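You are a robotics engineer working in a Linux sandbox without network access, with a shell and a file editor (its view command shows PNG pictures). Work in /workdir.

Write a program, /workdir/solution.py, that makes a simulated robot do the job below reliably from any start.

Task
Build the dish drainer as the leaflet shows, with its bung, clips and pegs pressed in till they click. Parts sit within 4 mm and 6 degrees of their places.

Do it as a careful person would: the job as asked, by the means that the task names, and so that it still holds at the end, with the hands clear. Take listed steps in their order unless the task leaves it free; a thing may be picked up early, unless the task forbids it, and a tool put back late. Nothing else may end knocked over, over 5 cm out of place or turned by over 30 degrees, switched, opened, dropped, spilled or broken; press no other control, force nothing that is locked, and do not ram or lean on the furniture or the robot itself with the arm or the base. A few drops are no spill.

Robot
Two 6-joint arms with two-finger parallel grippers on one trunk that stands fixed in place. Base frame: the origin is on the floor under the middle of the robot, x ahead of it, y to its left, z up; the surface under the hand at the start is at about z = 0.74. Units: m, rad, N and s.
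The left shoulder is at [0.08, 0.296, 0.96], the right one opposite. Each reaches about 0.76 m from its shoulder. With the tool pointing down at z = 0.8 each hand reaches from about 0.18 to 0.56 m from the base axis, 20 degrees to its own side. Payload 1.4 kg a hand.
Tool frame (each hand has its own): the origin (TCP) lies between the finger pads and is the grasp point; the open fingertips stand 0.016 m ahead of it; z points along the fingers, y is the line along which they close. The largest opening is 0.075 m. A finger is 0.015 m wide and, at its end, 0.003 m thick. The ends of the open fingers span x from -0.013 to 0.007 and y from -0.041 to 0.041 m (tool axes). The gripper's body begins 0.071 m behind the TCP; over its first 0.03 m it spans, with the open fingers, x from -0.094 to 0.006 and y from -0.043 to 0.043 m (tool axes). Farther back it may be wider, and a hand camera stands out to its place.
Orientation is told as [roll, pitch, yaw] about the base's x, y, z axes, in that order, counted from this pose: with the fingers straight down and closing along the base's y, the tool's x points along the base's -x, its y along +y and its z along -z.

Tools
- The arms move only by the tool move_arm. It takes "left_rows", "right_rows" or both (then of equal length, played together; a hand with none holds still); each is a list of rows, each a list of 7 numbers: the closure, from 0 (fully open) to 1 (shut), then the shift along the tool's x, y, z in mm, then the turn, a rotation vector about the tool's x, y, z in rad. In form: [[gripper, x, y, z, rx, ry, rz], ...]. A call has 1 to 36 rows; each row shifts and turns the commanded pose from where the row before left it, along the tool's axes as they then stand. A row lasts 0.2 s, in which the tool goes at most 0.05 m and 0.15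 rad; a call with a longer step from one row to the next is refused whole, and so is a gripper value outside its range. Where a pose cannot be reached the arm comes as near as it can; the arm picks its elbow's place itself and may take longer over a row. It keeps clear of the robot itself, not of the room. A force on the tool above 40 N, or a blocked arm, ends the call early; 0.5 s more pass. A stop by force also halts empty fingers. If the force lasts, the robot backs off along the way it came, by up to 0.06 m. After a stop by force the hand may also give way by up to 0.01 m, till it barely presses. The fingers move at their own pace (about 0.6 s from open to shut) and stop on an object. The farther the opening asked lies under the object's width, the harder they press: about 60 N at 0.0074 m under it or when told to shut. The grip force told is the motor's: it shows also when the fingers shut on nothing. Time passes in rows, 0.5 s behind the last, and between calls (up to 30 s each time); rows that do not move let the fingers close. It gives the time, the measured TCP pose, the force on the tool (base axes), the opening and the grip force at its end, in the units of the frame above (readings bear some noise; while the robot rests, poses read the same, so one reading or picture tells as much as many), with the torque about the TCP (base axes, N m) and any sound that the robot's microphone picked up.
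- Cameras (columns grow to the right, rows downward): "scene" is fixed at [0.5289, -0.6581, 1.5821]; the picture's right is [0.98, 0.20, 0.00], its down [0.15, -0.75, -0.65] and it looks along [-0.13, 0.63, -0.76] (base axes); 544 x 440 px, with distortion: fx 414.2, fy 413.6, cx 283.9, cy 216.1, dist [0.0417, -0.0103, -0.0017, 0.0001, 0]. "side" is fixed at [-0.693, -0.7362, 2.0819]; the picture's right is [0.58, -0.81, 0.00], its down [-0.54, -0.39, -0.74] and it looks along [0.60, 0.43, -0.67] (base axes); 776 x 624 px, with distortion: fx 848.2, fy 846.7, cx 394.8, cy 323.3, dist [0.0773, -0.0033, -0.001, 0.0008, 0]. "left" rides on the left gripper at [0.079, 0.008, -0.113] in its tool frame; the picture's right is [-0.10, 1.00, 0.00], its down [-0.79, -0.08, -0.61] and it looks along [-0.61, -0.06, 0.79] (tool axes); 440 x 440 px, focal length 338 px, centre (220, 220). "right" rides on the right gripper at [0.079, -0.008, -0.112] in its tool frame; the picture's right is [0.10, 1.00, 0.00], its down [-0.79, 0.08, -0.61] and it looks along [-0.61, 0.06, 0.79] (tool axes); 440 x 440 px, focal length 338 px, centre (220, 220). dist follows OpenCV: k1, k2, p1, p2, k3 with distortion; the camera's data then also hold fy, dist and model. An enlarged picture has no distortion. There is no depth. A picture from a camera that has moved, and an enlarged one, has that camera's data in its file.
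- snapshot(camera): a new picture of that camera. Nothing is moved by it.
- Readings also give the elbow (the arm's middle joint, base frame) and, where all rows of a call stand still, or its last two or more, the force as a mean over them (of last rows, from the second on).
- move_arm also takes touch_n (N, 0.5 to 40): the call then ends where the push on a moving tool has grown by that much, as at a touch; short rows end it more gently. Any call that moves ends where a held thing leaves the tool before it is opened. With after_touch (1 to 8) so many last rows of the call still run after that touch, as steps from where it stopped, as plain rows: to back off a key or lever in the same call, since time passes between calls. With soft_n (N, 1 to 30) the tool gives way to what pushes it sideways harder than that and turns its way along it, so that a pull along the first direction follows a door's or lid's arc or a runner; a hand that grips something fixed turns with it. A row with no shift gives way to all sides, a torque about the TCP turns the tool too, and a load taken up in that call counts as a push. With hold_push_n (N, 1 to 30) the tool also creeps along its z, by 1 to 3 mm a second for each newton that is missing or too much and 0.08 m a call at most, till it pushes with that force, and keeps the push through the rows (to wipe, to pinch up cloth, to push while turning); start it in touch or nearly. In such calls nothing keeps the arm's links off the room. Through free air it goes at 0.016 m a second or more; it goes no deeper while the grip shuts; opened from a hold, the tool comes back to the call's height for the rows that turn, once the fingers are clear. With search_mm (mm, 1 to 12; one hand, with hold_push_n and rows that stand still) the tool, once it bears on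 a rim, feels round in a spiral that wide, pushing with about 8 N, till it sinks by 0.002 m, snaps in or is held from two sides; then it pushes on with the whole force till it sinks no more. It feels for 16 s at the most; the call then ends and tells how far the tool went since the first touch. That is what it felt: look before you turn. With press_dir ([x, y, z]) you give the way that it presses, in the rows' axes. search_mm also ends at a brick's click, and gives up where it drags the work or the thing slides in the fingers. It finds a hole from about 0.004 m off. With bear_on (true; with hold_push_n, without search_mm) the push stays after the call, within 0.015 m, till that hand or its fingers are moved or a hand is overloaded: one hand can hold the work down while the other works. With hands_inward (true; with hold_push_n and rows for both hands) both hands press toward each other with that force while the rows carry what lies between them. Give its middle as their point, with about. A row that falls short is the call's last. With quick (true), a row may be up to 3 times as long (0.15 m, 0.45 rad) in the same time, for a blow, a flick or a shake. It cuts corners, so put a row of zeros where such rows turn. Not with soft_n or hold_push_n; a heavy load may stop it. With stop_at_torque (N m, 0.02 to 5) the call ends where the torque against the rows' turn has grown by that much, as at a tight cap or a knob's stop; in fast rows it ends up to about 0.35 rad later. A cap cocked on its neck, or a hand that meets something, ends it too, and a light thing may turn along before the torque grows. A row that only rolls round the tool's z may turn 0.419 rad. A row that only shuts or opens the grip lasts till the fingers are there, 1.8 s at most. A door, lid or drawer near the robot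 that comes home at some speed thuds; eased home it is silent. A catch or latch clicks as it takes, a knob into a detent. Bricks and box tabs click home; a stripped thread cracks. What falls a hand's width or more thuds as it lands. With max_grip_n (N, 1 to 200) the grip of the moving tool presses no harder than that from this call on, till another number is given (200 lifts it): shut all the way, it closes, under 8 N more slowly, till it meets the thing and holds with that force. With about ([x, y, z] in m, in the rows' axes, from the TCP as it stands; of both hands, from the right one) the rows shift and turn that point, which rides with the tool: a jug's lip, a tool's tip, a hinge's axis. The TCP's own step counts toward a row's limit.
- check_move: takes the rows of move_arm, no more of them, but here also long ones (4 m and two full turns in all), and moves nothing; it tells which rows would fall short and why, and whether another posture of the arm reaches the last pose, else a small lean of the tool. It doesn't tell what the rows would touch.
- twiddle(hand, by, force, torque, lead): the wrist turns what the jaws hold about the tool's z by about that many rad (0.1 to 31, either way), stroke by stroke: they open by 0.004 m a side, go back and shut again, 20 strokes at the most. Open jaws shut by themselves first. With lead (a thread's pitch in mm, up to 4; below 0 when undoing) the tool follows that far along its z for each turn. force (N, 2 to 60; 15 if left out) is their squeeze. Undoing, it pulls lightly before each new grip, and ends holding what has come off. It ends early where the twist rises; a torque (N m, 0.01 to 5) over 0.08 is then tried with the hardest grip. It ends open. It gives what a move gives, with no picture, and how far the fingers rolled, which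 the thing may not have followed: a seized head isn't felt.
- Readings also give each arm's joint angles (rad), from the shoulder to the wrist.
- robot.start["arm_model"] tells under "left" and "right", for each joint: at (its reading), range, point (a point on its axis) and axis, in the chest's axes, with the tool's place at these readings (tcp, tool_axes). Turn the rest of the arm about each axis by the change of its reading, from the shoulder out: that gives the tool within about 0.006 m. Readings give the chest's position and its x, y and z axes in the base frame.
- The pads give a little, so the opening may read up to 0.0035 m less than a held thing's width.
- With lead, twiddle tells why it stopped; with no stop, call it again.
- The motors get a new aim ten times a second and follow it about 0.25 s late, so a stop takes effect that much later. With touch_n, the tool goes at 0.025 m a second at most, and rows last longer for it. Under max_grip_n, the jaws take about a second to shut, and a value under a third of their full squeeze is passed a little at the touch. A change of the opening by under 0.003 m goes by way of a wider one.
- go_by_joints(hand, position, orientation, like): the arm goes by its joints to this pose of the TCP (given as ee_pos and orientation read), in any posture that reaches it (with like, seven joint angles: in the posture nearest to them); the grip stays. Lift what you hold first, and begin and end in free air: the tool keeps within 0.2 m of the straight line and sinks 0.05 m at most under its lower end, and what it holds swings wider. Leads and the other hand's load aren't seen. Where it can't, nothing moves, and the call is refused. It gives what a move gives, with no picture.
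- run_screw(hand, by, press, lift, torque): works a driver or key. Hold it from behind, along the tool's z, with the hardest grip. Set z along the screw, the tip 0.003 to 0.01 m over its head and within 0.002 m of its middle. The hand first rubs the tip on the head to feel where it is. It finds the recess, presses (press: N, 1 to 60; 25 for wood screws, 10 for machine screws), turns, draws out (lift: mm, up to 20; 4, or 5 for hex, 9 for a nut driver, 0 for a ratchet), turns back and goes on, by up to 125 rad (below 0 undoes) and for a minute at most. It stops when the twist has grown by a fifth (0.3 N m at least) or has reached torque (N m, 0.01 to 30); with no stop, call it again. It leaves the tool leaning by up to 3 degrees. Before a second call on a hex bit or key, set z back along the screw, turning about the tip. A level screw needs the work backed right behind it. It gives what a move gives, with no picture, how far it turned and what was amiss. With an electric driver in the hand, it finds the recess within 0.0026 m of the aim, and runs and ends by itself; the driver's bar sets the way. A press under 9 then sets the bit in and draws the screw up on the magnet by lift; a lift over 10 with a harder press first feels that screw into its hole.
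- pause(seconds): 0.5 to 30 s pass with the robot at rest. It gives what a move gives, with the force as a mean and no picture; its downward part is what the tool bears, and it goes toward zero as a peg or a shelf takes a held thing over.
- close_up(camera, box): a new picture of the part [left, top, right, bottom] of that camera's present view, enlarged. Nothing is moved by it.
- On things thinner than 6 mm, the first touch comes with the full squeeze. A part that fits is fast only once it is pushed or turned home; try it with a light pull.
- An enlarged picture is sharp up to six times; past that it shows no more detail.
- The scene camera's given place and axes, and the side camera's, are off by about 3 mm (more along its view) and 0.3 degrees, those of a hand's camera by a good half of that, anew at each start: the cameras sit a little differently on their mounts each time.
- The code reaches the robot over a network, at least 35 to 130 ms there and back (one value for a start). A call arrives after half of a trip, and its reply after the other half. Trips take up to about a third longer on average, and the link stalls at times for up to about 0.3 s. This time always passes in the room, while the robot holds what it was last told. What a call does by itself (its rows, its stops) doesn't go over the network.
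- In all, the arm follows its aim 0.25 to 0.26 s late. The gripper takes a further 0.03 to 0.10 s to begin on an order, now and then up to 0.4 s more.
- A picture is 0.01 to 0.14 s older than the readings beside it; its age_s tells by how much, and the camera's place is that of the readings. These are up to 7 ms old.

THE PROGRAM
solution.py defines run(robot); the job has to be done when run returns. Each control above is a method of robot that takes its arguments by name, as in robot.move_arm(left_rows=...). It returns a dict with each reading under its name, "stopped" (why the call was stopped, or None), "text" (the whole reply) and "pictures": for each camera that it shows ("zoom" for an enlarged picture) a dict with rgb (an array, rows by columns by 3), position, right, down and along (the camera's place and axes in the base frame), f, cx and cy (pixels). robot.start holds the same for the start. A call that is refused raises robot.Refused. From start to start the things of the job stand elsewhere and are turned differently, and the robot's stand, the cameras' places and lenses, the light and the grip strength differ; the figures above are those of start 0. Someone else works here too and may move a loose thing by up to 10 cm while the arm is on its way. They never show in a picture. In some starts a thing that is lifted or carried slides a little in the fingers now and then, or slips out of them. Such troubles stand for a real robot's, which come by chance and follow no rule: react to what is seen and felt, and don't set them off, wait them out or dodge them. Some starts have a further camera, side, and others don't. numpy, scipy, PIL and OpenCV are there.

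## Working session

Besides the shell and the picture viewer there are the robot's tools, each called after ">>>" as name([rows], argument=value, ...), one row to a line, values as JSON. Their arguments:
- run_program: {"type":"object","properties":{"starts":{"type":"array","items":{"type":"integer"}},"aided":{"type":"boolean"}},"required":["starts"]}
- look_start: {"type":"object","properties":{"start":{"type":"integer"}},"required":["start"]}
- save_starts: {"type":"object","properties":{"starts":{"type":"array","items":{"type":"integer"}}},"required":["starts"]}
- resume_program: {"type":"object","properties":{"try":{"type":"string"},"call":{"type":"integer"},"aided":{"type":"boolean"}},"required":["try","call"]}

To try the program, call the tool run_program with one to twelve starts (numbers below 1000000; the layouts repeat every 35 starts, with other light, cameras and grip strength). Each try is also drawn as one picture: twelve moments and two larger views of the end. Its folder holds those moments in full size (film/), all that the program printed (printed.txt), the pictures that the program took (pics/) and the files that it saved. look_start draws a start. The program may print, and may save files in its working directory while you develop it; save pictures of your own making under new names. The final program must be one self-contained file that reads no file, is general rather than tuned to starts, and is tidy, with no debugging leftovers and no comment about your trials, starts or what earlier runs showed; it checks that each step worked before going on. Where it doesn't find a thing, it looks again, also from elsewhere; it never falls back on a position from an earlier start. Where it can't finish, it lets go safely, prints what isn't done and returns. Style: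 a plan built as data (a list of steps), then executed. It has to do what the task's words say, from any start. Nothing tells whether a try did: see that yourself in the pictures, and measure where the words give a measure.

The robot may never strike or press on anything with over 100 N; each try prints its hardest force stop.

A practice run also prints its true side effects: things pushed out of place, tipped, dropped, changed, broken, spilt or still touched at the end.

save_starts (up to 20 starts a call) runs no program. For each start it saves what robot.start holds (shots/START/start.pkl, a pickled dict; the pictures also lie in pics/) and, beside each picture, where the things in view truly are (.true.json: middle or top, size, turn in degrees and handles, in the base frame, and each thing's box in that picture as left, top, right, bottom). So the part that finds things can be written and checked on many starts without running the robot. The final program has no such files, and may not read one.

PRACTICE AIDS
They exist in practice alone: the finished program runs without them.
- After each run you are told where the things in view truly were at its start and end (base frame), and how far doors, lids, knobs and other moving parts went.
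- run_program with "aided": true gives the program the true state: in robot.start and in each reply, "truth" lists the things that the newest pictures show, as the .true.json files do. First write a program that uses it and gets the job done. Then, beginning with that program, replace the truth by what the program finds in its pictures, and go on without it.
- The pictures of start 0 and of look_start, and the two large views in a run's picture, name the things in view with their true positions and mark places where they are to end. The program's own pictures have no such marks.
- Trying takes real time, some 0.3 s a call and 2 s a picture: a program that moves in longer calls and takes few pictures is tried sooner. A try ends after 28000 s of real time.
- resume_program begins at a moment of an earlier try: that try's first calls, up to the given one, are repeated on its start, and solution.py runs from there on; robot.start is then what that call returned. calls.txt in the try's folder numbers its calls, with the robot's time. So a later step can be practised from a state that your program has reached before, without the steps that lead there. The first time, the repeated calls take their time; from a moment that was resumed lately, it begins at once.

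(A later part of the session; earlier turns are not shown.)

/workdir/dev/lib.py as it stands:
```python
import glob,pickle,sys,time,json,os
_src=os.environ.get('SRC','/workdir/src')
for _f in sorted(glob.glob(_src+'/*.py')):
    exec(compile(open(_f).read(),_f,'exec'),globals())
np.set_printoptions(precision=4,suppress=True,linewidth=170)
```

```bash
cd /workdir; cat src/m_job.py; cat dev/devrun.py; cat dev/sum.sh dev/lg.sh
```

```text
# ---------------------------------------------------------------- carrying out the plan

def advance(cell, step, later):
    """Bring a part to a step's seat, or to where the other hand can take it on."""
    planner = Planner(cell, step, later)
    move = planner.move() or planner.clearing()
    if not move:
        raise Trouble("no %s is within reach" % step.part)
    thing, arm = move.thing, move.take.arm
    say('=====',tag(thing),arm.name,'cost %.1f'%move.cost,((move.take.grip.place@PAD)[:3,3]*1e3).round(),'lean %.0f'%(np.arccos(-move.take.tool(thing.place)[2,2])/DEG),'relay' if move.goal is not step else 'handover' if move.meeting else '')  #D
    park(cell, cell.other(arm), [thing.middle, move.goal.place(cell)[:3, 3]])
    pick(cell, thing, move.take)
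    if move.meeting:
        hand_over(cell, *move.meeting)
        park(cell, arm, [step.place(cell)[:3, 3]])
        arm = cell.other(arm)
    put(cell, arm, move.goal)
    if move.goal is step:
        step.thing, thing.fitted = thing, True


def set_aside(cell, arm):
    """Put down what an arm holds: in a free place of its own if it can, else flat on the table."""
    thing = arm.held
    for stop in free_places(cell, thing) + (free_patches(cell, thing)[::4] if thing.kind.stands else []):
        try:
            return put(cell, arm, stop)
        except Lost:
            break
        except Trouble:
            arm.anchor()
    if arm.held and not arm.empty:
        lay_down(cell, arm)
    arm.held, thing.known = None, False


def lay_down(cell, arm):
    """Lower what an arm holds onto a free patch of the table till it touches, and let go."""
    for stop in free_patches(cell, arm.held)[:60]:
        tool = pose(stop.place(cell)[:3, 3] + Z * 0.14, arm.hand.place[:3, :3])
        postures, room = arm.hand.joints_for(np.array([tool, shifted(tool, -Z * 0.13)]))
        if room.min() > 0.05:
            travel(cell, arm, postures[0])
            break
    arm.shift(-Z * (arm.hand.place[2, 3] - TABLE_Z), pace=5 * MM, touch_n=6)
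    arm.set_gap(min(arm.gap + 0.02, arm.OPEN))


def withdraw(cell, lost=None):
    """Get both hands empty and out of the way."""
    for arm in cell.arms:
        arm.anchor()
        if arm.held and arm.empty:
            arm.held.hand_to(cell.table)
            arm.held.known, arm.held = False, None
        elif arm.held is lost and lost:
            lay_down(cell, arm)
            lost.hand_to(cell.table)
            arm.held = None
        elif arm.held:
            set_aside(cell, arm)
    if lost:
        lost.known = False
    for arm in cell.arms:
        arm.anchor()
        park(cell, arm)


def carry_out(cell, step, later):
    """Do one step. After a mishap, clear the hands, look anew for what is amiss, and try again."""
    troubles = []
    for _ in range(12):
        if step.thing:
            return
        try:
            advance(cell, step, later)
        except Trouble as trouble:
            say('TROUBLE',trouble); checkpoint(cell,'trouble')  #D
            troubles.append(trouble)
            if len(troubles) > 5:
                raise
            withdraw(cell, getattr(trouble, "thing", None))
            take_stock(cell, step.part)
        checkpoint(cell,'done')  #D
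    raise Trouble("the %s does not get to its seat" % step.part)


def run(robot):
    cell, plan = Cell(robot), leaflet()
    try:
        survey(cell)
        for number, step in enumerate(plan):
            carry_out(cell, step, plan[number + 1:])
    except Trouble as trouble:
        print("Stopped: %s." % trouble)
    try:
        withdraw(cell)
    except Trouble as trouble:
        print("The hands are not clear: %s." % trouble)
    undone = [step.part for step in plan if not step.thing]
    print("Not fitted: %s." % ", ".join(undone) if undone else "The dish drainer is built.")
import lib
from lib import *
from models import draw
import traceback,io
from PIL import Image
G=lib.__dict__
STATE=dict(n=0,calls=0,truth={},fits=[],verb=True)
def tag(thing): return thing.kind.name.replace(' ','_')+str(STATE['cell'].stock[thing.kind.name].index(thing))
def say(*a): print('[%d]'%STATE['calls'],*a,file=STATE['log'],flush=True)
G['say']=say; G['tag']=tag; G['print']=say
def tw(d): return '%s %s'%((d[:3]*1e3).round(1),(d[3:]/DEG).round(1))
G['tw']=tw
class Spy:
    def __init__(s,robot): s._r=robot; s.start=robot.start; s.Refused=robot.Refused
    def __getattr__(s,name):
        f=getattr(s._r,name)
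        def call(**k):
            r=f(**k); STATE['calls']+=1
            if r.get('truth'): STATE['truth']=r['truth']
            if name=='move_arm':
                odd=[l for l in r['text'].split('\n') if l and not l.startswith(('left_','right_','chest','clock')) and 'joints allow' not in l]
                if odd: say('   >>',[o.replace('the force on the tool changed by as much as was asked; the commanded pose now lies on the row\'s line, as far along as the tool got','touch') for o in odd])
            return r
        return call
_fit=Cell.fit
def fit(self,camera,view,thing,*a,**k):
    rel,cov=self.belief.doubt(thing,camera); f=_fit(self,camera,view,thing,*a,**k); STATE['n']+=1; n=STATE['n']
    d=difference(rel,f.place)
    say('  fit',n,camera.name,tag(thing),'%.2f'%f.score,f.count,'sur %.1f'%f.surprise,'e%.2f'%f.ends,tw(d))
    oth=[(s.__dict__.setdefault('label',None),p) for s,p in self.backdrop(camera,thing)]
    if not hasattr(view,'id'):
        view.id='%s/v/%04d.jpg'%(os.getcwd(),n); view.id='v/%04d.png'%n; Image.fromarray(np.clip(view.image,0,255).astype('uint8')).save(view.id,compress_level=1); view.id=n
    STATE['fits'].append(dict(n=n,call=STATE['calls'],view=view.id,f=view.f,centre=view.centre,cam=camera.name,camplace=camera.place,kind=thing.kind.name,tag=tag(thing),rel=rel,cov=cov,place=f.place,score=f.score,others=oth,held=isinstance(thing.parent,Hand),fitted=thing.fitted))
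    return f
Cell.fit=fit
_like=Cell.likeness
def like(self,*a):
    r=_like(self,*a); say('     likeness %.2f'%r); return r
Cell.likeness=like
for _k,_v in list(G.items()):
    if isinstance(_v,Shape): _v.label=_k
for _s in (-1,1): FINGERS[_s].label=_s
class P(pickle.Pickler):
    def persistent_id(s,o):
        if isinstance(o,Spy): return ('robot',0)
        if isinstance(o,Kind): return ('kind',o.name)
        if isinstance(o,Shape) and getattr(o,'label',None) is not None: return ('shape',o.label)
class U(pickle.Unpickler):
    def persistent_load(s,i):
        return STATE.get('robot') if i[0]=='robot' else KINDS[i[1]] if i[0]=='kind' else FINGERS[i[1]] if i[1] in (-1,1) else G[i[1]]
def checkpoint(cell,note=''):
    P(open('ck%04d.pkl'%STATE['calls'],'wb')).dump((cell,STATE['n'])); say('CHECKPOINT',note)
G['checkpoint']=checkpoint
def restore(run,call):
    d='/workdir/runs/'+run if os.path.isdir('/workdir/runs/'+run) else sorted(glob.glob('/workdir/runs/%s*'%run))[-1]
    cell,STATE['n']=U(open(d+'/ck%04d.pkl'%call,'rb')).load(); STATE['calls']=call; STATE['cell']=cell
    for g in cell.stock.values():
        for t in g: t.shape=t.kind.shape; t.__dict__.setdefault('pinned',True)
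    for a in cell.arms: a.__dict__.setdefault('adrift',False); a.__dict__.setdefault('dropped',False)
    if not hasattr(cell,'robot'):
        cell.robot=Link(STATE['robot']) if STATE.get('robot') else None
        for o in cell.arms+cell.cameras+[a.camera for a in cell.arms]: o.robot=cell.robot
        for t in cell.stock['peg']:
            if t.parent is cell.holder: t.reset(cell.holder,at_mm(min(HOLDER_PEGS,key=lambda x:abs(x*MM-t.local[0,3])),-70,11),spread(.5,.5))
    for a,b in zip(getattr(cell,'plan',()),leaflet()): a.seat=b.seat; a.__dict__.setdefault('stand',None)
    return cell
def report(cell):
    for t in cell.things:
        say(tag(t),(t.middle*1e3).round(1),'yaw %.1f'%(heading(t.place)/DEG),'tilt %.1f'%(np.arccos(min(1,t.place[2,2]))/DEG))
    say('missing',[tag(t) for g in cell.stock.values() for t in g if not t.known])
def plan(cell):
    if not hasattr(cell,'plan'): cell.plan=leaflet()
    return cell.plan
def wrap(body=None,resume=None):
    if body is None: return lambda b: wrap(b,resume)
    def run(robot):
        os.makedirs('v',exist_ok=True); STATE['log']=open('log.txt','w'); t0=time.time()
        STATE['robot']=Spy(robot)
        cell=STATE['cell']=restore(*resume) if resume else Cell(STATE['robot'])
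        try: body(cell)
        except Exception: traceback.print_exc(-2,file=STATE['log']); print(traceback.format_exc().split('\n')[-2])
        pickle.dump(STATE['fits'],open('fits.pkl','wb'))
        pickle.dump(dict(things=[(t.kind.name,t.place) for t in cell.things],room=[p for s,p in cell.room],
            hands=[(a.hand.errors,a.hand.foot.local) for a in cell.arms]),open('cell.pkl','wb'))
        checkpoint(cell,'end')
        say('real time %.0f cpu %.0f'%(time.time()-t0,time.process_time()))
    return run
def truths(*names,zmin=0):
    T=STATE['truth']; T=T.get('things',[]) if isinstance(T,dict) else T
    return ' '.join('%s%s/%s'%(t['name'].split()[-1][0],np.round(np.array(t['centre'])*1e3).astype(int).tolist(),t['tilt']) for t in T if any(n in t['name'] for n in names) and t['centre'][2]>zmin).replace(', ',',')
def job(cell,fresh=True,until=None):
    PL=plan(cell)
    try:
        if fresh: survey(cell)
        for i,step in enumerate(PL):
            if step.part==until: return
            carry_out(cell,step,PL[i+1:])
    except Trouble as e: say('GAVE UP',e); checkpoint(cell,'gave up')
    withdraw(cell)
    say('UNDONE',[s.part for s in PL if not s.thing])
#!/bin/bash
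# sum.sh RUN: troubles and sounds per start
for d in $(ls -d /workdir/runs/${1}_* | sort -V); do echo "## ${d##*_} $(tail -1 $d/log.txt)"
grep -a "TROUBLE\|GAVE\|missing\|Error\|>>" $d/log.txt | grep -v "heard: snap'\]$\|missing \[\]" | sed -e 's/   >> //; s/TROUBLE/T:/' | awk '{k=$0; sub(/^[^ ]* /,"",k); if(seen[k]++<1) print}' | cut -c1-${2:-150}; done
#!/bin/bash
# lg.sh RUN from to [f|a]
if [ "$4" = a ]; then sed -e 's/  */ /g; s/\[ /[/g; s/ \]/]/g; s/\. / /g; s/\.\]/]/g' /workdir/runs/$1/log.txt; else /workdir/dev/log.sh $1 $4; fi | awk -F'[][]' -v a=$2 -v b=$3 '$2>=a && $2<=b' | grep -v "CHECKPOINT" | sed -e 's/ F \[.*//'
```

```bash
cd /workdir; cat src/l_hands.py
```

```text
# ---------------------------------------------------------------- taking things and putting them in place

class Lost(Trouble):
    """A thing is not where it was believed to be."""

    def __init__(self, thing, where):
        super().__init__("the %s is not %s" % (thing.kind.name, where))
        self.thing = thing


class Slid(Trouble):
    """A part is still held, but not as before."""


def posture(arm, tool):
    postures, room = arm.hand.joints_for(tool[None])
    if room[0] < 0.02:
        raise Trouble("out of the %s arm's reach" % arm.name)
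    return postures[0]


def grasp(cell, thing, hold):
    """Close the fingers on a thing, looking at it on the way."""
    arm, grip, planned = hold.arm, hold.grip, thing.middle
    arm.set_gap(hold.opening)
    travel(cell, arm, posture(arm, hold.tool(thing.place, Access.HOVER)))
    thing.loosen(thing.looseness(1.5, 1))
    if not cell.look(arm.camera, [thing], tries=3):
        raise Lost(thing, "where it was")
    if np.linalg.norm(thing.middle - planned) > 9 * MM and not hold.aloft:
        raise Trouble("the %s has to be taken another way" % thing.kind.name)
    tool = hold.tool(thing.place)
    tips = min(apply(place, shape.corners)[:, 2].min() for shape, place in arm.gripper(tool, hold.opening)[:2])
    short = max(0, cell.table.place[2, 3] - tips) / -hold.way(tool)[2]
    arm.settle(hold.tool(thing.place, 28 * MM), hold.way(tool))
    for _ in range(3):
        arm.glide(hold.tool(thing.place, short), pace=8 * MM, kept=0.8, learn=0.5)
        if not cell.look(arm.camera, [thing]):
            raise Lost(thing, "between the fingers")
        say('at grip',tw(difference(arm.hand.place,hold.tool(thing.place,short))),'short %.1f'%(short*1e3))  #D
        if distance(arm.hand.place, hold.tool(thing.place, short)) < (1.3 if short else 2.5) * MM:
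            break
    if short > MM:  # leaning fingers only get down to a thing on the table once they are nearly shut
        arm.set_gap(grip.width + 5 * MM)
        arm.push(-Z * 1.5, hold.tool(thing.place), 5)
    arm.set_gap(0)
    say('closed gap %.1f'%(arm.gap*1e3),arm.reply[arm.name+'_grasp_force'],tw(difference(arm.hand.place,hold.tool(thing.place))))  #D
    if not -4.5 * MM < arm.gap - grip.width < 2 * MM + grip.width * abs(grip.skew) / 2:
        arm.set_gap(hold.opening)
        raise Lost(thing, "gripped")
    tool = nudged(grip.place, difference(hold.tool(thing.place), arm.hand.place) * [1, 0, 1, 0, 1, 0])
    thing.reset(arm.hand, inverse(tool), np.zeros((6, 6)))
    thing.pinned = thing.kind.axis is Y or any(grip is other for other in thing.kind.grips)
    unsure = 6 if thing.pinned else 3 + 0.6 * abs(grip.skew) / DEG
    thing.loosen(thing.looseness(np.array([1.5, 5, 1.5]), np.array([unsure, 1.5 if thing.pinned else 4, unsure])))
    arm.held, arm.grip, arm.dropped = thing, grip, False


def check_hold(cell, arm):
    """Measure how a part lies in the fingers, in which it may have slid or turned."""
    thing = arm.held
    if arm.empty or not (cell.look(arm.camera, [thing], tries=3) or any(cell.refind(camera, thing, 9, 14) for camera in (arm.camera, *cell.cameras))):
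        raise Lost(thing, "in the hand")
    say('in hand',tw(difference(arm.grip.place,inverse(arm.held.local))),'gap %.1f'%(arm.gap*1e3))  #D


def pick(cell, thing, hold):
    """Take a thing and lift it clear of what it stood in."""
    grasp(cell, thing, hold)
    hold.arm.shift(Z * (thing.kind.sunk + 20 * MM), pace=8 * MM, learn=0)
    check_hold(cell, hold.arm)


def hand_over(cell, place, give, take):
    giver, thing = give.arm, give.arm.held
    travel(cell, giver, posture(giver, give.tool(place)))
    check_hold(cell, giver)
    grasp(cell, thing, replace(take, twin=inverse(give.twin) @ take.twin))
    giver.set_gap(give.opening)
    giver.held = None
    giver.shift(-giver.hand.place[:3, 2] * Access.HOVER, pace=10 * MM)
    thing.loosen(thing.looseness(1, 1))
    check_hold(cell, take.arm)


class Placing:
    """Puts the part that an arm holds into a step's seat."""

    def __init__(self, cell, arm, step):
        self.cell, self.arm, self.step, self.thing, self.kind = cell, arm, step, arm.held, arm.held.kind
        grip = replace(arm.grip, place=inverse(self.thing.local))
        self.hold = Access(Space(cell, arm, [cell.other(arm)]), self.kind, step.place(cell), [grip], seat=not step.on_table).hold(0)
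        if not self.hold:
            raise Trouble("no way to seat the %s as it is held" % self.kind.name)

    def st(self,n): say(n,tw(self.misfit),'F',self.arm.force)  #D

    def tool(self, height, twist=np.zeros(6)):
        """The tool's pose with the part above its seat, and shifted and tilted by a twist."""
        return nudged(self.step.place(self.cell), twist + np.r_[Z * height, 0, 0, 0]) @ self.hold.twin @ inverse(self.thing.local)

    @property
    def misfit(self):
        """How far the part is off its seat: a twist in the seat's axes."""
        return difference(self.step.place(self.cell), self.thing.place @ inverse(self.hold.twin))

    def watch(self, sure=0.45 * MM):
        """Measure the part and what is to carry it, with one camera after another till both are known well enough."""
        cell, step, thing, seen = self.cell, self.step, self.thing, []
        points = np.vstack([thing.corners, apply(step.place(cell), thing.shape.frame)])
        points = np.vstack([points + d * 0.04 for d in (X, -X, Y, -Y)])
        witnesses = [] if step.on_table else list(dict.fromkeys([step.stand or cell.tray, *step.carriers(cell)]))
        if self.arm.held:
            thing.loosen(thing.looseness(0.5, 0.6))
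        for camera in (self.arm.camera, *cell.cameras):
            seen += cell.look(camera, witnesses + [thing], points)
            doubt = max(np.diag(cell.belief.doubt(thing, carrier)[1])[:2].max() for carrier in step.carriers(cell))
            placed = step.on_table or any(witness in seen for witness in witnesses)
            if thing in seen and placed and (np.sqrt(doubt) < sure or step.on_table or camera is not self.arm.camera):
                break
        if not placed:
            raise Lost(witnesses[0], "where it was")
        return thing in seen

    def line_up(self, twist, within):
        """Bring the part to just above its seat, judged by the cameras."""
        for attempt in range(4):
            self.arm.settle(self.tool(self.step.depth + 7 * MM, twist), -Z)
            if not self.watch():
                check_hold(self.cell, self.arm)
                raise Slid("the %s has moved in the fingers" % self.kind.name)
            self.st('line up')  #D
            if abs(self.misfit - twist)[:2].max() < within + 0.2 * MM * attempt:
                break

    def drop_in(self):
        self.line_up(np.zeros(6), 3 * MM if self.step.on_table else 0.7 * MM)
        self.arm.shift(-Z * self.misfit[2], pace=4 * MM, kept=0.9, learn=0)
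        self.arm.push(-Z * 4)

    def slant_in(self):
        """Let one edge dip in first, draw it against the seat's wall, and right the part there."""
        arm, depth, (ways, twists) = self.arm, self.step.depth, zip(*self.kind.slants())
        postures, room = arm.hand.joints_for(np.array([self.tool(depth, twist) for twist in twists]))
        clear = Space(self.cell, arm).clearance(postures, arm.gap, 8 * MM)
        outward = np.sign(np.array(ways)[:, 1] * self.step.hosts[0].seat[1, 3]) if self.kind.straddles else 0
        best = np.argmax(np.minimum(room / 0.15, clear / (8 * MM)) * (1 + 0.4 * outward) + 0.01 * room)
        twist, draw = twists[best], self.step.place(self.cell)[:3, :3] @ ways[best]
        self.line_up(twist, 1.0 * MM)
        arm.glide(self.tool(depth - MM, twist), pace=3 * MM, kept=0.9, learn=0)
        arm.push(-Z * 2)
        self.st('rest')  #D
        arm.push(draw * 4 - Z * 2, self.tool(depth - MM, twist * [0, 0, 0, 1, 1, 1]), 5)
        self.st('drawn')  #D
        arm.push(draw * 3 - Z * (0 if self.kind.straddles else 3), self.tool(depth - 4 * MM), 6)
        self.st('righted')  #D
        if self.kind.straddles:
            if outward[best] < 0:
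                arm.push(-draw * 3, rows=8)
            self.set_upright(depth - 4 * MM)
        arm.push(-Z * 4, self.tool(0, self.upright), 4 + int(depth / (6 * MM)))

    @property
    def upright(self):
        """The twist from a clip's seat to where that seat is when its side does not lean."""
        return difference(self.step.place(self.cell), self.step.plumb(self.cell)) * [0, 1, 0, 1, 0, 0] * self.kind.straddles

    def set_upright(self, height):
        """With a clip's legs astride a side, bring that side upright: a leaning one jams the rods."""
        self.arm.push(np.zeros(3), self.tool(height, self.upright), 5)
        for attempt in range(3):
            self.arm.hand.moved(self.arm.hand.q, 0.3)
            self.cell.sway(1)
            self.watch(sure=1)
            self.st('upright'); say(tw(self.misfit-self.upright))  #D
            if (abs(self.misfit - self.upright)[:2] < np.array([0.7, 1.0]) * MM).all():
                break
            self.arm.glide(self.tool(height, self.upright), pace=3 * MM, kept=0.9, learn=0.5)

    def seat(self):
        """Gives whether the part has gone home."""
        arm, step, robot = self.arm, self.step, self.cell.robot
        travel(self.cell, arm, posture(arm, self.tool(step.depth + 20 * MM)))
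        robot.clicked, straddles = False, self.kind.straddles and not step.on_table
        for attempt in range(4):
            self.thing.loosen(self.thing.looseness(0.3, 0.3))
            self.watch(sure=0)
            checkpoint(self.cell,'lined up')  #D
            self.slant_in() if straddles or (attempt and not step.on_table) else self.drop_in()
            self.st('down')  #D
            for force in (8, 12, 16, 21, 27) if step.clicks else ():
                if robot.clicked or abs(self.misfit[:2]).max() > 7 * MM or (force > 8 and self.misfit[2] > max(step.depth - 4 * MM, 4.5 * MM)):
                    break
                arm.push(-Z * force)
                self.st('push %d'%force)  #D
            sunk = self.misfit[2] < 3.5 * MM
            arm.push(-Z * 1.5, rows=4)
            self.cell.sway(0.5 * bool(step.hosts))
            if robot.clicked if step.clicks else sunk and self.looks_home():
                return True
            arm.shift(Z * max(4 * MM, step.depth + 12 * MM - self.misfit[2]), pace=6 * MM, learn=0)
            self.thing.loosen(self.thing.looseness(1, 2))
            check_hold(self.cell, arm)
        return False

    @property
    def off(self):
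        """How far the worse end of the part's foot is from its place: sideways, and above it."""
        ends = apply(inverse(self.step.place(self.cell)) @ self.thing.place @ inverse(self.hold.twin), self.kind.foot) - self.kind.foot
        return np.linalg.norm(ends[:, :2], axis=1).max(), ends[:, 2].max()

    def looks_home(self):
        """Whether the cameras agree with the arm that the part is down, for it may have given way in the fingers."""
        self.thing.loosen(self.thing.looseness(0.7, 1.5))
        self.arm.hand.moved(self.arm.hand.q, 0.5)
        seen = self.watch(sure=0.6 * MM)
        self.st('home? %s %.1f %.1f'%(seen,self.off[0]*1e3,self.off[1]*1e3))  #D
        return self.step.on_table or not seen or (self.off[0] < (7 if self.step.stand else 3.5) * MM and self.off[1] < 3 * MM)

    def let_go(self):
        """Gives whether the part then sits in its seat."""
        cell, arm, thing, step = self.cell, self.arm, self.thing, self.step
        carrier = step.carriers(cell)[0]
        arm.set_gap(self.hold.opening)
        arm.held = None
        thing.reset(carrier, inverse(carrier.place) @ step.place(cell) @ self.hold.twin, np.zeros((6, 6)))
        arm.shift(-self.hold.way(arm.hand.place) * Access.HOVER, pace=8 * MM, learn=0)
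        thing.fitted = step.clicks and cell.robot.clicked
        thing.loosen(thing.looseness(*(0.4, 0.4) if thing.fitted else (2, 2)))
        seen = self.watch(sure=0) or thing.fitted or any(cell.refind(camera, thing, 7, 8) for camera in (*cell.cameras, arm.camera))
        self.st('left %s %.1f %.1f'%(seen,self.off[0]*1e3,self.off[1]*1e3))  #D
        seated = thing.fitted or step.stand or (not step.clicks and max(self.off) < 4 * MM)
        thing.rename(inverse(self.hold.twin))
        if len(step.hosts) > 1:
            thing.hand_to(cell.tray)
        if not seen:
            raise Lost(thing, "where it was put")
        return seated


def put(cell, arm, step):
    """Seat what an arm holds, and let go of it."""
    for _ in range(3):
        try:
            placing = Placing(cell, arm, step)
            home = placing.seat()
            break
        except Slid:
            home = False
    if not home:
        raise Trouble("the %s does not go in" % step.part)
    if not placing.let_go():
        raise Trouble("the %s is not in its seat" % step.part)
    if not step.stand:
        play = spread(np.array([0.5, 1.5 if step.part == "rod" else 0.4, 0.4]), np.array([1, 0.2, 0.3]))
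        carrier = step.carriers(cell)[0]
        cell.belief.learn(placing.thing, carrier, inverse(carrier.place) @ step.place(cell), np.linalg.inv(play))
```

```bash
cd /workdir; cat src/f_arm.py src/g_cell.py
```

```text
# ---------------------------------------------------------------- cameras and arms

class Trouble(Exception):
    """A step has not gone as planned."""


class Link:
    """Calls the robot, and keeps track of what its microphone tells about the last catch."""

    def __init__(self, robot):
        self.robot, self.start, self.clicked = robot, robot.start, False

    def __call__(self, control, **arguments):
        try:
            reply = getattr(self.robot, control)(**arguments)
        except self.robot.Refused as refusal:
            raise Trouble("%s was refused: %s" % (control, refusal)) from None
        for sound in re.findall("snap|click|pop", reply["text"].partition("heard:")[2]):
            self.clicked = sound != "pop"
        return reply


class Camera(Frame):
    FINEST = 3.5 / MM  # pixels to the metre; the shapes are not known any finer

    def __init__(self, robot, name, belief, hand=None, tool=np.eye(4)):
        self.robot, self.name, self.lens = robot, name, View.of(robot.start["pictures"][name])
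        doubt = spread(np.array([2, 2, 3]), 0.2) if hand else spread(np.array([3, 3, 5]), 0.3)
        super().__init__(belief, hand, inverse(tool) @ self.lens.place, doubt)

    def shoot(self, points):
        """A picture enlarged to hold these points, or None if they are out of sight."""
        lens, own = self.lens, apply(inverse(self.place), points)
        own = own[own[:, 2] > 0.02]
        if not len(own):
            return None
        spots = lens.project(own)
        low, high = np.maximum(spots.min(0) - 6, 0), np.minimum(spots.max(0) + 6, lens.size)
        if (high - low).min() < 8:
            return None
        share = min(1, max(*((high - low) / lens.size), 1 / 6, lens.f / np.median(own[:, 2]) / self.FINEST))
        if share > 0.9:
            picture = self.robot("snapshot", camera=self.name)["pictures"][self.name]
        else:
            corner = np.clip((low + high - share * lens.size) / 2, 0, (1 - share) * lens.size)
            part = np.r_[corner, corner + share * lens.size].astype(int).tolist()
            picture = self.robot("close_up", camera=self.name, box=part)["pictures"]["zoom"]
        view = View.of(picture)
        view.place = self.place
        return view


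class Arm:
    """Moves one arm. Postures are motor angles; the aim runs ahead of them by the joints' friction."""

    OPEN = 0.075
    TRAIL = np.array([0.25, 0.45, 0.3, 0.3, 0.17, 0.27]) * DEG
    RUN_UP = 1.0 * DEG
    GIVE = 1 / np.array([80, 80, 80, 10, 10, 10])  # rad per N m

    def __init__(self, robot, name, belief):
        self.robot, self.name, self.side = robot, name, 1 if name == "left" else -1
        self.kinematics = kinematics = Kinematics(robot.start["arm_model"][name], pose(robot.start["chest position"]))
        self.reply, self.closure, self.held, self.grip, self.adrift = robot.start, 0.0, None, None, False
        self.aim, self.dropped = self.reading, False
        self.goal = kinematics.solve(self.aim)
        self.way, self.trail, self.bias = np.zeros(6), self.TRAIL.copy(), np.zeros(6)
        self.hand = Hand(belief, kinematics, self.goal)
        self.camera = Camera(robot, name, belief, self.hand, self.aim)
        shoulder, elbow, knuckle, wrist = kinematics.skeleton(kinematics.links(kinematics.zero)) / MM
        bump = elbow + 50 * unit(np.cross(knuckle - elbow, kinematics.axes[2]))
        motor = wrist + 75 * kinematics.axes[4] * np.sign(kinematics.axes[4] @ (wrist - shoulder))
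        self.limbs = [(link, Shape([bar(*ends, "robot") for ends in bars], 15)) for link, bars in (
            (1, [(shoulder, elbow, 45)]), (2, [(elbow, knuckle, 42), (bump, knuckle, 45)]),
            (3, [(knuckle, wrist, 45), (wrist, motor, 38)]))]

    @property
    def reading(self):
        turn = Rotation.from_euler("xyz", self.reply[self.name + "_orientation"]).as_matrix()
        return pose(self.reply[self.name + "_ee_pos"], turn @ FINGERS_DOWN)

    @property
    def gap(self):
        return self.reply[self.name + "_finger_gap"]

    @property
    def empty(self):
        """Whether the fingers have shut on less than the part that they are believed to hold."""
        return self.gap < min(self.grip.width - 4.5 * MM, 3 * MM) or self.dropped

    @property
    def force(self):
        return np.array(self.reply.get(self.name + "_mean force", self.reply[self.name + "_force"]))

    @staticmethod
    def gripper(tool, gap):
        return [(FINGERS[side], tool @ pose(Y * side * gap / 2)) for side in (-1, 1)] + [(PALM, tool), (HAND_CAMERA, tool)]

    def body(self, q, gap):
        """Shapes and true poses at one posture or several: fingers, palm, camera, upper arm, forearm, wrist."""
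        links = [self.hand.stand @ link for link in self.kinematics.links(self.hand.true_joints(q))]
        return self.gripper(links[-1] @ self.kinematics.tool, gap) + [(shape, links[i]) for i, shape in self.limbs]

    def play(self, aims, kept, **options):
        """Send the arm through these aims. Gives False if it was stopped on the way."""
        for first in range(0, len(aims), 36):
            part = [self.aim, *aims[first:first + 36]]
            rows = [[self.closure, *(d[:3] / MM), *d[3:]] for d in map(difference, part, part[1:])]
            self.reply = self.robot("move_arm", **{self.name + "_rows": np.round(rows, 7).tolist()}, **options)
            self.hand.moved(self.kinematics.solve(self.reading), kept)
            self.aim = part[-1]
            self.dropped |= "left the" in str(self.reply["stopped"])
            if self.reply["stopped"] or "short" in self.reply["text"]:
                fine = np.array([blend(a, b, s) for a, b in zip(part, part[1:]) for s in np.linspace(0, 1, 20)])
                self.aim = fine[(distance(fine, self.reading) + 0.02 * angle(fine, self.reading)).argmin()]
                self.goal, self.adrift = self.hand.q, True
                return False
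        return True

    def anchor(self):
        """After a stop the robot's aim is known only roughly: set it anew, where the hand is."""
        if self.adrift:
            position, orientation, joints = (self.reply[self.name + key] for key in ("_ee_pos", "_orientation", "_joint angles"))
            self.aim = self.reading
            self.reply = self.robot("go_by_joints", hand=self.name, position=position, orientation=orientation, like=joints)
            self.hand.moved(self.kinematics.solve(self.reading), 0.8)
            self.goal, self.way, self.adrift = self.hand.q, np.zeros(6), False

    def follow(self, postures, pace=0.035, kept=0.4, learn=0.2, **options):
        """Go through these postures, `pace` metres a row at most, gently at both ends."""
        corners = [self.goal, *postures]
        fine = np.vstack([np.linspace(a, b, int(abs(b - a).max() / (0.1 * DEG)) + 2) for a, b in zip(corners, corners[1:])])
        ways = [self.way]
        for step in np.diff(fine, axis=0):
            ways.append(np.clip(ways[-1] + step / (0.15 * DEG), -1, 1))
        aims = self.kinematics.forward(fine + np.array(ways) * self.trail + self.bias)
        aims[0] = self.aim
        effort = np.r_[0, np.cumsum(np.maximum(distance(aims[1:], aims[:-1]), angle(aims[1:], aims[:-1]) * 0.3))]
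        ends = np.cumsum([int(abs(b - a).max() / (0.1 * DEG)) + 2 for a, b in zip(corners, corners[1:])]) - 1
        bends = [effort[i] for i, a, b, c in zip(ends, corners, corners[1:], corners[2:]) if unit(b - a) @ unit(c - b) < 0.8]
        marks = []
        for begin, end in zip([0, *bends], [*bends, effort[-1]]):
            mark = begin
            while mark < end or not marks:
                mark = min(end, mark + min(pace, 6 * MM + mark - begin, 1.5 * MM + (end - mark) / 2))
                marks.append(mark)
        self.way, self.goal = ways[-1], fine[-1]
        arrived = self.play(aims[np.r_[np.searchsorted(effort, marks[:-1]), -1].astype(int)], kept, **options)
        if arrived and learn:
            short = np.clip(self.goal - self.hand.q, -DEG, DEG)
            self.trail = np.clip(self.trail + 0.12 * short * self.way, 0, DEG)
            self.bias += learn * short
        return arrived

    def straight(self, start, end):
        """The postures along a straight way between two true poses, as far as the arm reaches."""
        count = int(max(distance(start, end) / (6 * MM), angle(start, end) / (2 * DEG))) + 2
        postures, room = self.hand.joints_for(np.array([blend(start, end, s) for s in np.linspace(0, 1, count)]))
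        return postures[np.minimum.accumulate(room) > 0.015]

    def shift(self, step, **options):
        """Go straight on by a step in the base's axes, as far as the arm reaches."""
        start = self.hand.pose_at(self.goal)
        postures = self.straight(start, shifted(start, step))
        return len(postures) < 2 or self.follow(postures[1:] + self.goal - postures[0], **options)

    def glide(self, place, **options):
        postures = self.straight(self.hand.pose_at(self.goal), place)
        return len(postures) < 2 or self.follow(postures[1:], **options)

    def settle(self, place, along):
        """Come to a true pose with every joint already moving as it will for going on `along` a direction."""
        postures = self.straight(place, shifted(place, -along * 7 * MM))
        if not len(postures):
            raise Trouble("out of reach")
        way = np.where(postures[0] - postures[-1] < -0.02 * DEG, -1, 1)
        run_up = postures[0] - way * np.maximum(abs(postures[0] - postures[-1]), self.RUN_UP * np.array([0.6, 1, 1, 1, 0.6, 1]))
        return self.follow([run_up, postures[0]], kept=0.8, learn=0.35)

    def push(self, force, place=None, rows=3):
        """Aim beyond the goal, or a new one, by as much as makes the soft joints press with a force (base axes)."""
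        if place is not None:
            goal = self.hand.joints_for(place)[0]
            self.way, self.goal = np.clip(self.way + (goal - self.goal) / (0.15 * DEG), -1, 1), goal
        torque = self.kinematics.jacobian(self.goal)[:3].T @ (force @ self.hand.pose_at(self.goal)[:3, :3])
        ends = np.array([self.kinematics.solve(self.aim), self.goal + self.way * self.trail + self.bias + torque * self.GIVE])
        tools = self.kinematics.forward(ends)
        rows = max(rows, int(max(distance(*tools) / 0.02, angle(*tools) / 0.08)) + 1)
        return self.play(self.kinematics.forward(np.linspace(*ends, rows + 1)[1:]), 0.9)

    def set_gap(self, gap, **options):
        self.closure = float(np.clip(1 - gap / self.OPEN, 0, 1))
        self.play([self.aim] * 3, 0.98, **options)

# ---------------------------------------------------------------- the workplace as seen so far

class Thing(Frame):
    def __init__(self, belief, kind):
        super().__init__(belief)
        self.kind, self.shape, self.known, self.fitted, self.pinned = kind, kind.shape, False, False, False

    def looseness(self, shift_mm, turn_deg):
        """The covariance for a shift and a turn about its middle, or along the pads that hold it."""
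        pivot, covariance = pose(self.shape.middle), spread(shift_mm, turn_deg)
        if isinstance(self.parent, Hand):
            pivot, covariance = inverse(self.local) @ PAD, covariance * ([1, 0.002] * 3 if self.pinned else [1, 0.05, 1, 1, 1, 1])
        free = np.diag(1 - np.r_[0, 0, 0, np.zeros(3) if self.kind.axis is None else self.kind.axis]) @ carry_twist(pivot)
        return free @ covariance @ free.T

    @property
    def corners(self):
        return apply(self.place, self.shape.frame)

    @property
    def middle(self):
        return apply(self.place, self.shape.middle[None])[0]


class Cell:
    """The robot, its cameras and the things before it."""

    GOOD_FIT, SURE_FIT, GOOD_ENDS = 0.42, 0.6, 0.28

    def __init__(self, robot):
        self.robot = robot = Link(robot)
        self.belief, self.random = Belief(), np.random.default_rng(0)
        self.table = Frame(self.belief, None, level(0, 0, TABLE_Z), spread(np.array([0, 0, 1]), 0))
        self.arms = [Arm(robot, name, self.belief) for name in HANDS]
        self.cameras = [Camera(robot, name, self.belief) for name in ("scene", "side") if name in robot.start["pictures"]]
        self.stock = {name: [Thing(self.belief, kind) for _ in range(kind.count)] for name, kind in KINDS.items()}
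        self.tray, self.holder, self.cradle = (self.stock[name][0] for name in ("tray", "holder", "cradle"))
        self.extent = self.table_extent()
        self.room = [(TRUNK, np.eye(4)), (WALL, level(0, self.extent[1, 1]))]

    def table_extent(self):
        """The table's corners, near right and far left. A wall with a window sill runs along its left edge."""
        middle, half, step = np.array([0.55, 0.05]), np.array([0.5, 0.8]), 5 * MM
        green = sum(Search(c.lens, colour_maps(c.lens)["table"], middle, half, TABLE_Z, step).flat > 0.6 for c in self.cameras) > 0
        ends = [np.flatnonzero(green.sum(axis) > 20) for axis in (0, 1)]
        if min(map(len, ends)) < 80:
            return np.array([middle - 0.8 * half, middle + 0.7 * half])
        return middle - half + np.array([cells[[0, -1]] for cells in ends]).T * step

    @property
    def things(self):
        return [thing for group in self.stock.values() for thing in group if thing.known]

    def sway(self, lean_deg):
        """The rack has been touched: its sides may have rocked in their slots, and its rods slid."""
        for thing in self.things:
            if thing.fitted and thing.kind.name == "side":
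                thing.loosen(spread(np.array([0.1, 0.2, 0]), np.array([lean_deg, 0, 0])))
            elif thing.fitted and thing.kind.name == "rod":
                thing.loosen(spread(np.array([0.1, lean_deg, 0]), 0))

    def other(self, arm):
        return self.arms[arm is self.arms[0]]

    def robot_scene(self, camera):
        return self.room[:1] + [piece for arm in self.arms for i, piece in enumerate(arm.body(arm.hand.q, arm.gap))
                                if arm.camera is not camera or i < 3]

    def backdrop(self, camera, without):
        """All that is known but one thing, in a camera's axes."""
        scene = [(t.shape, t.place) for t in self.things if t is not without] + [(TABLE, self.table.place)]
        back = inverse(camera.place)
        return [(shape, back @ place) for shape, place in scene + self.robot_scene(camera)]

    def fit(self, camera, view, thing, covariance=None, tries=1):
        """The best fit of a thing's edges in a picture, near where it is expected."""
        relative, doubt = self.belief.doubt(thing, camera)
        covariance = doubt if covariance is None else covariance
        view.place, others = camera.place, self.backdrop(camera, thing)
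        best = Fit(view, [(thing.shape, relative)] + others, covariance)
        for _ in range(tries - 1):
            if best.score > self.SURE_FIT and best.ends > self.GOOD_ENDS:
                break
            start = nudged(relative, self.random.multivariate_normal(np.zeros(6), covariance))
            best = max(best, Fit(view, [(thing.shape, start)] + others, covariance / 2), key=lambda fit: fit.score + fit.ends / 3)
        return best

    def measure(self, camera, view, thing, tries=1):
        """Learn from a picture where a thing is. Gives whether it was seen there."""
        fit = self.fit(camera, view, thing, tries=tries)
        if fit.count and fit.score < self.GOOD_FIT + 0.1 and thing.kind.grips and thing.known and not thing.fitted:
            relative, doubt = self.belief.doubt(thing, camera)
            slack = doubt + thing.looseness(4, 4)
            wide = self.fit(camera, view, thing, slack, 3)
            if wide.score > max(fit.score + 0.14, self.GOOD_FIT + 0.08):
                off = np.linalg.solve(slack @ wide.information + np.eye(6), slack @ wide.information @ difference(relative, wide.place))
                thing.loosen(thing.looseness(1.5 + np.linalg.norm(off[:3]) / MM / 2, 1 + np.linalg.norm(off[3:]) / DEG / 2))
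                fit = wide
        seen = fit.score > self.GOOD_FIT and fit.surprise < 5
        if seen:
            trust = np.clip((fit.score - 0.35) / 0.3, 0, 1) ** 2
            self.belief.learn(thing, camera, fit.place, fit.information * trust, fit.gradient * trust)
        return seen

    def look(self, camera, things, points=None, tries=1):
        """Take a picture of some points, or of the last thing, and measure each thing in it. Gives those seen."""
        points = things[-1].corners if points is None else points
        doubt = np.sqrt(np.trace(self.belief.doubt(things[-1], camera)[1][:3, :3]))
        view = camera.shoot(np.vstack([points + step * (2 * doubt + 5 * MM) for step in (X, Y, -X, -Y)]))
        return [thing for thing in things if view and self.measure(camera, view, thing, tries)]

    def refind(self, camera, thing, shift_mm, turn_deg):
        """Seek a thing that may have slid and turned by about this much."""
        slack = thing.looseness(shift_mm, turn_deg)
        view = camera.shoot(np.vstack([thing.corners + step * 2 * shift_mm * MM for step in (X, Y, Z, -X, -Y, -Z)]))
        fit = view and self.fit(camera, view, thing, self.belief.doubt(thing, camera)[1] + slack, 14)
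        if not fit or fit.score < self.GOOD_FIT + 0.08:
            return False
        thing.loosen(slack * 4)
        self.belief.learn(thing, camera, fit.place, fit.information, fit.gradient)
        return True

    def measure_fingers(self, arm):
        """Learn where the hand's camera sits from where the fingers show in its picture."""
        shape = Shape([Solid(solid.corners / MM + Y * side * arm.gap / MM / 2, "robot")
                       for side in (-1, 1) for solid in FINGERS[side].solids[:2]])
        view = arm.camera.shoot(apply(arm.hand.place, shape.frame))
        relative, covariance = self.belief.doubt(arm.hand, arm.camera)
        fit = Fit(view, [(shape, relative)] + self.backdrop(arm.camera, None), covariance)
        if fit.score > 0.55:
            self.belief.learn(arm.hand, arm.camera, fit.place, fit.information, fit.gradient)

    # ---- finding things anew

    def suits(self, camera, view, colour):
        """For each pixel, from 1 where it has a colour to -1 where not; 0 where something known explains it."""
        alike = {"steel": ("steel", "black", "plastic"), "black": ("steel", "black"), "wood": ("wood", "brown")}.get(colour, [colour])
        scene = [(t.shape, t.place) for t in self.things if t.kind.colour in alike] + self.robot_scene(camera)
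        back = inverse(camera.place)
        scene = [(shape, back @ place) for shape, place in scene if apply(back @ place, shape.frame)[:, 2].max() > 0]
        hidden = cv2.dilate(silhouette(scene, view.project, view.size), np.ones((5, 5)))
        return (2 * colour_maps(view)[colour] - 1) * (1 - hidden) * (view.image.sum(2) > 0)

    def guesses(self, camera, view, kind, zone):
        """Where in a zone of the table a picture seems to show a kind of thing, likeliest first."""
        shape, floor = kind.shape, self.table.place[2, 3]
        sizes = np.sort(shape.high - shape.low)
        step, pitch = np.clip(sizes[1] / 12, 1.5 * MM, 5 * MM), max(0.06, sizes[1] * 0.7)
        period = 360 if kind.axis is Y else 360 / len(kind.twins)
        yaws = np.arange(0, period / (1 + (kind.axis is Y)), np.clip(sizes[1] / sizes[2] * 60, 4, 8)) * DEG
        view.place, base = camera.place, floor + kind.standing
        search = Search(view, self.suits(camera, view, kind.colour), zone.mean(0), np.ptp(zone, axis=0) / 2, base + shape.middle[2], step)
        places = [level(x, y, base, yaw) for x, y in search.spots(pitch, sizes[1] * min(sizes[2], pitch) * 0.3) for yaw in yaws]
        kept = []
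        for score, place in sorted(search.best(shape, places, pitch * 0.6, 4 * step), key=lambda found: -found[0]):
            on_table = ((place[:2, 3] > self.extent[0] - 0.01) & (place[:2, 3] < self.extent[1] + 0.01)).all()
            if score > 0.3 and on_table and all(distance(place, other) > 0.03 or angle(place @ kind.twins, other).min() > 0.4 for _, other in kept):
                kept.append((score, place))
        return kept

    def likeness(self, camera, view, kind, relative):
        """How well the colours inside and round a silhouette bear out a thing at this pose, up to 1."""
        scene = [(kind.shape, relative)]

        def mean(colour, mask):
            return (self.suits(camera, view, colour) * mask).sum() / max(mask.sum(), 1)

        inside = silhouette(scene, view.project, view.size)
        around = cv2.dilate(inside, np.ones((2 * int(6 * MM * view.f / relative[2, 3]) + 3,) * 2)) - inside
        colours = {solid.material for solid in kind.shape.solids} - {"hole"}
        within = min(mean(colour, silhouette(scene, view.project, view.size, colour)) for colour in colours)
        return 0.6 * within - 0.4 * mean(kind.colour, around)

    def confirm(self, camera, thing, place):
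        """Check a guess in an enlarged picture, and take it on if it holds."""
        spots = apply(place, thing.shape.skin[::5])
        uneven = thing.kind.grips and any((t.shape.distance(apply(inverse(t.place), spots), 0.02) < 4 * MM).any() for t in self.things)
        sight = camera.place[:3, 3] - place[:3, 3]
        rise, lean = sight / sight[2] * (7 * MM if uneven else 0.3 * MM), 4 if uneven else 0.2
        upright = carry_twist(pose(turn=place[:3, :3].T))

        def doubt(shift_mm, turn_deg):
            lifted = np.outer(np.r_[rise, 0, 0, 0], np.r_[rise, 0, 0, 0])
            return upright @ (spread(np.array([shift_mm, shift_mm, 0.1]), np.array([lean, lean, turn_deg])) + lifted) @ upright.T

        thing.reset(self.table, inverse(self.table.place) @ shifted(place, rise * bool(uneven)), doubt(40, 20))
        view = camera.shoot(np.vstack([thing.corners + step * 0.015 for step in (X, Y, -X, -Y)]))
        fit = view and self.fit(camera, view, thing, doubt(7, 5) + spread(2.5, 0.3), tries=5)
        if fit and fit.score > self.GOOD_FIT and fit.ends > self.GOOD_ENDS \
                and fit.score + fit.ends + self.likeness(camera, view, thing.kind, fit.place) / 2 > 1.05:
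            self.belief.learn(thing, camera, fit.place, fit.information, fit.gradient)
            thing.known = True
        return thing.known

    def missing(self, kind):
        return [thing for thing in self.stock[kind.name] if not thing.known]

    def find(self, camera, kinds, zone):
        """Look for the missing things of some kinds in one picture of a zone."""
        corners = np.array([(x, y, self.table.place[2, 3] + z) for x in zone[:, 0] for y in zone[:, 1] for z in (0, 0.08)])
        view = camera.shoot(corners) if any(map(self.missing, kinds)) else None
        for kind in kinds if view else ():
            for _, place in self.guesses(camera, view, kind, zone)[:len(self.missing(kind)) + 3] if self.missing(kind) else ():
                if self.missing(kind) and not any(t.known and distance(t.place, place) < 0.012 for t in self.stock[kind.name]):
                    self.confirm(camera, self.missing(kind)[0], place)
```

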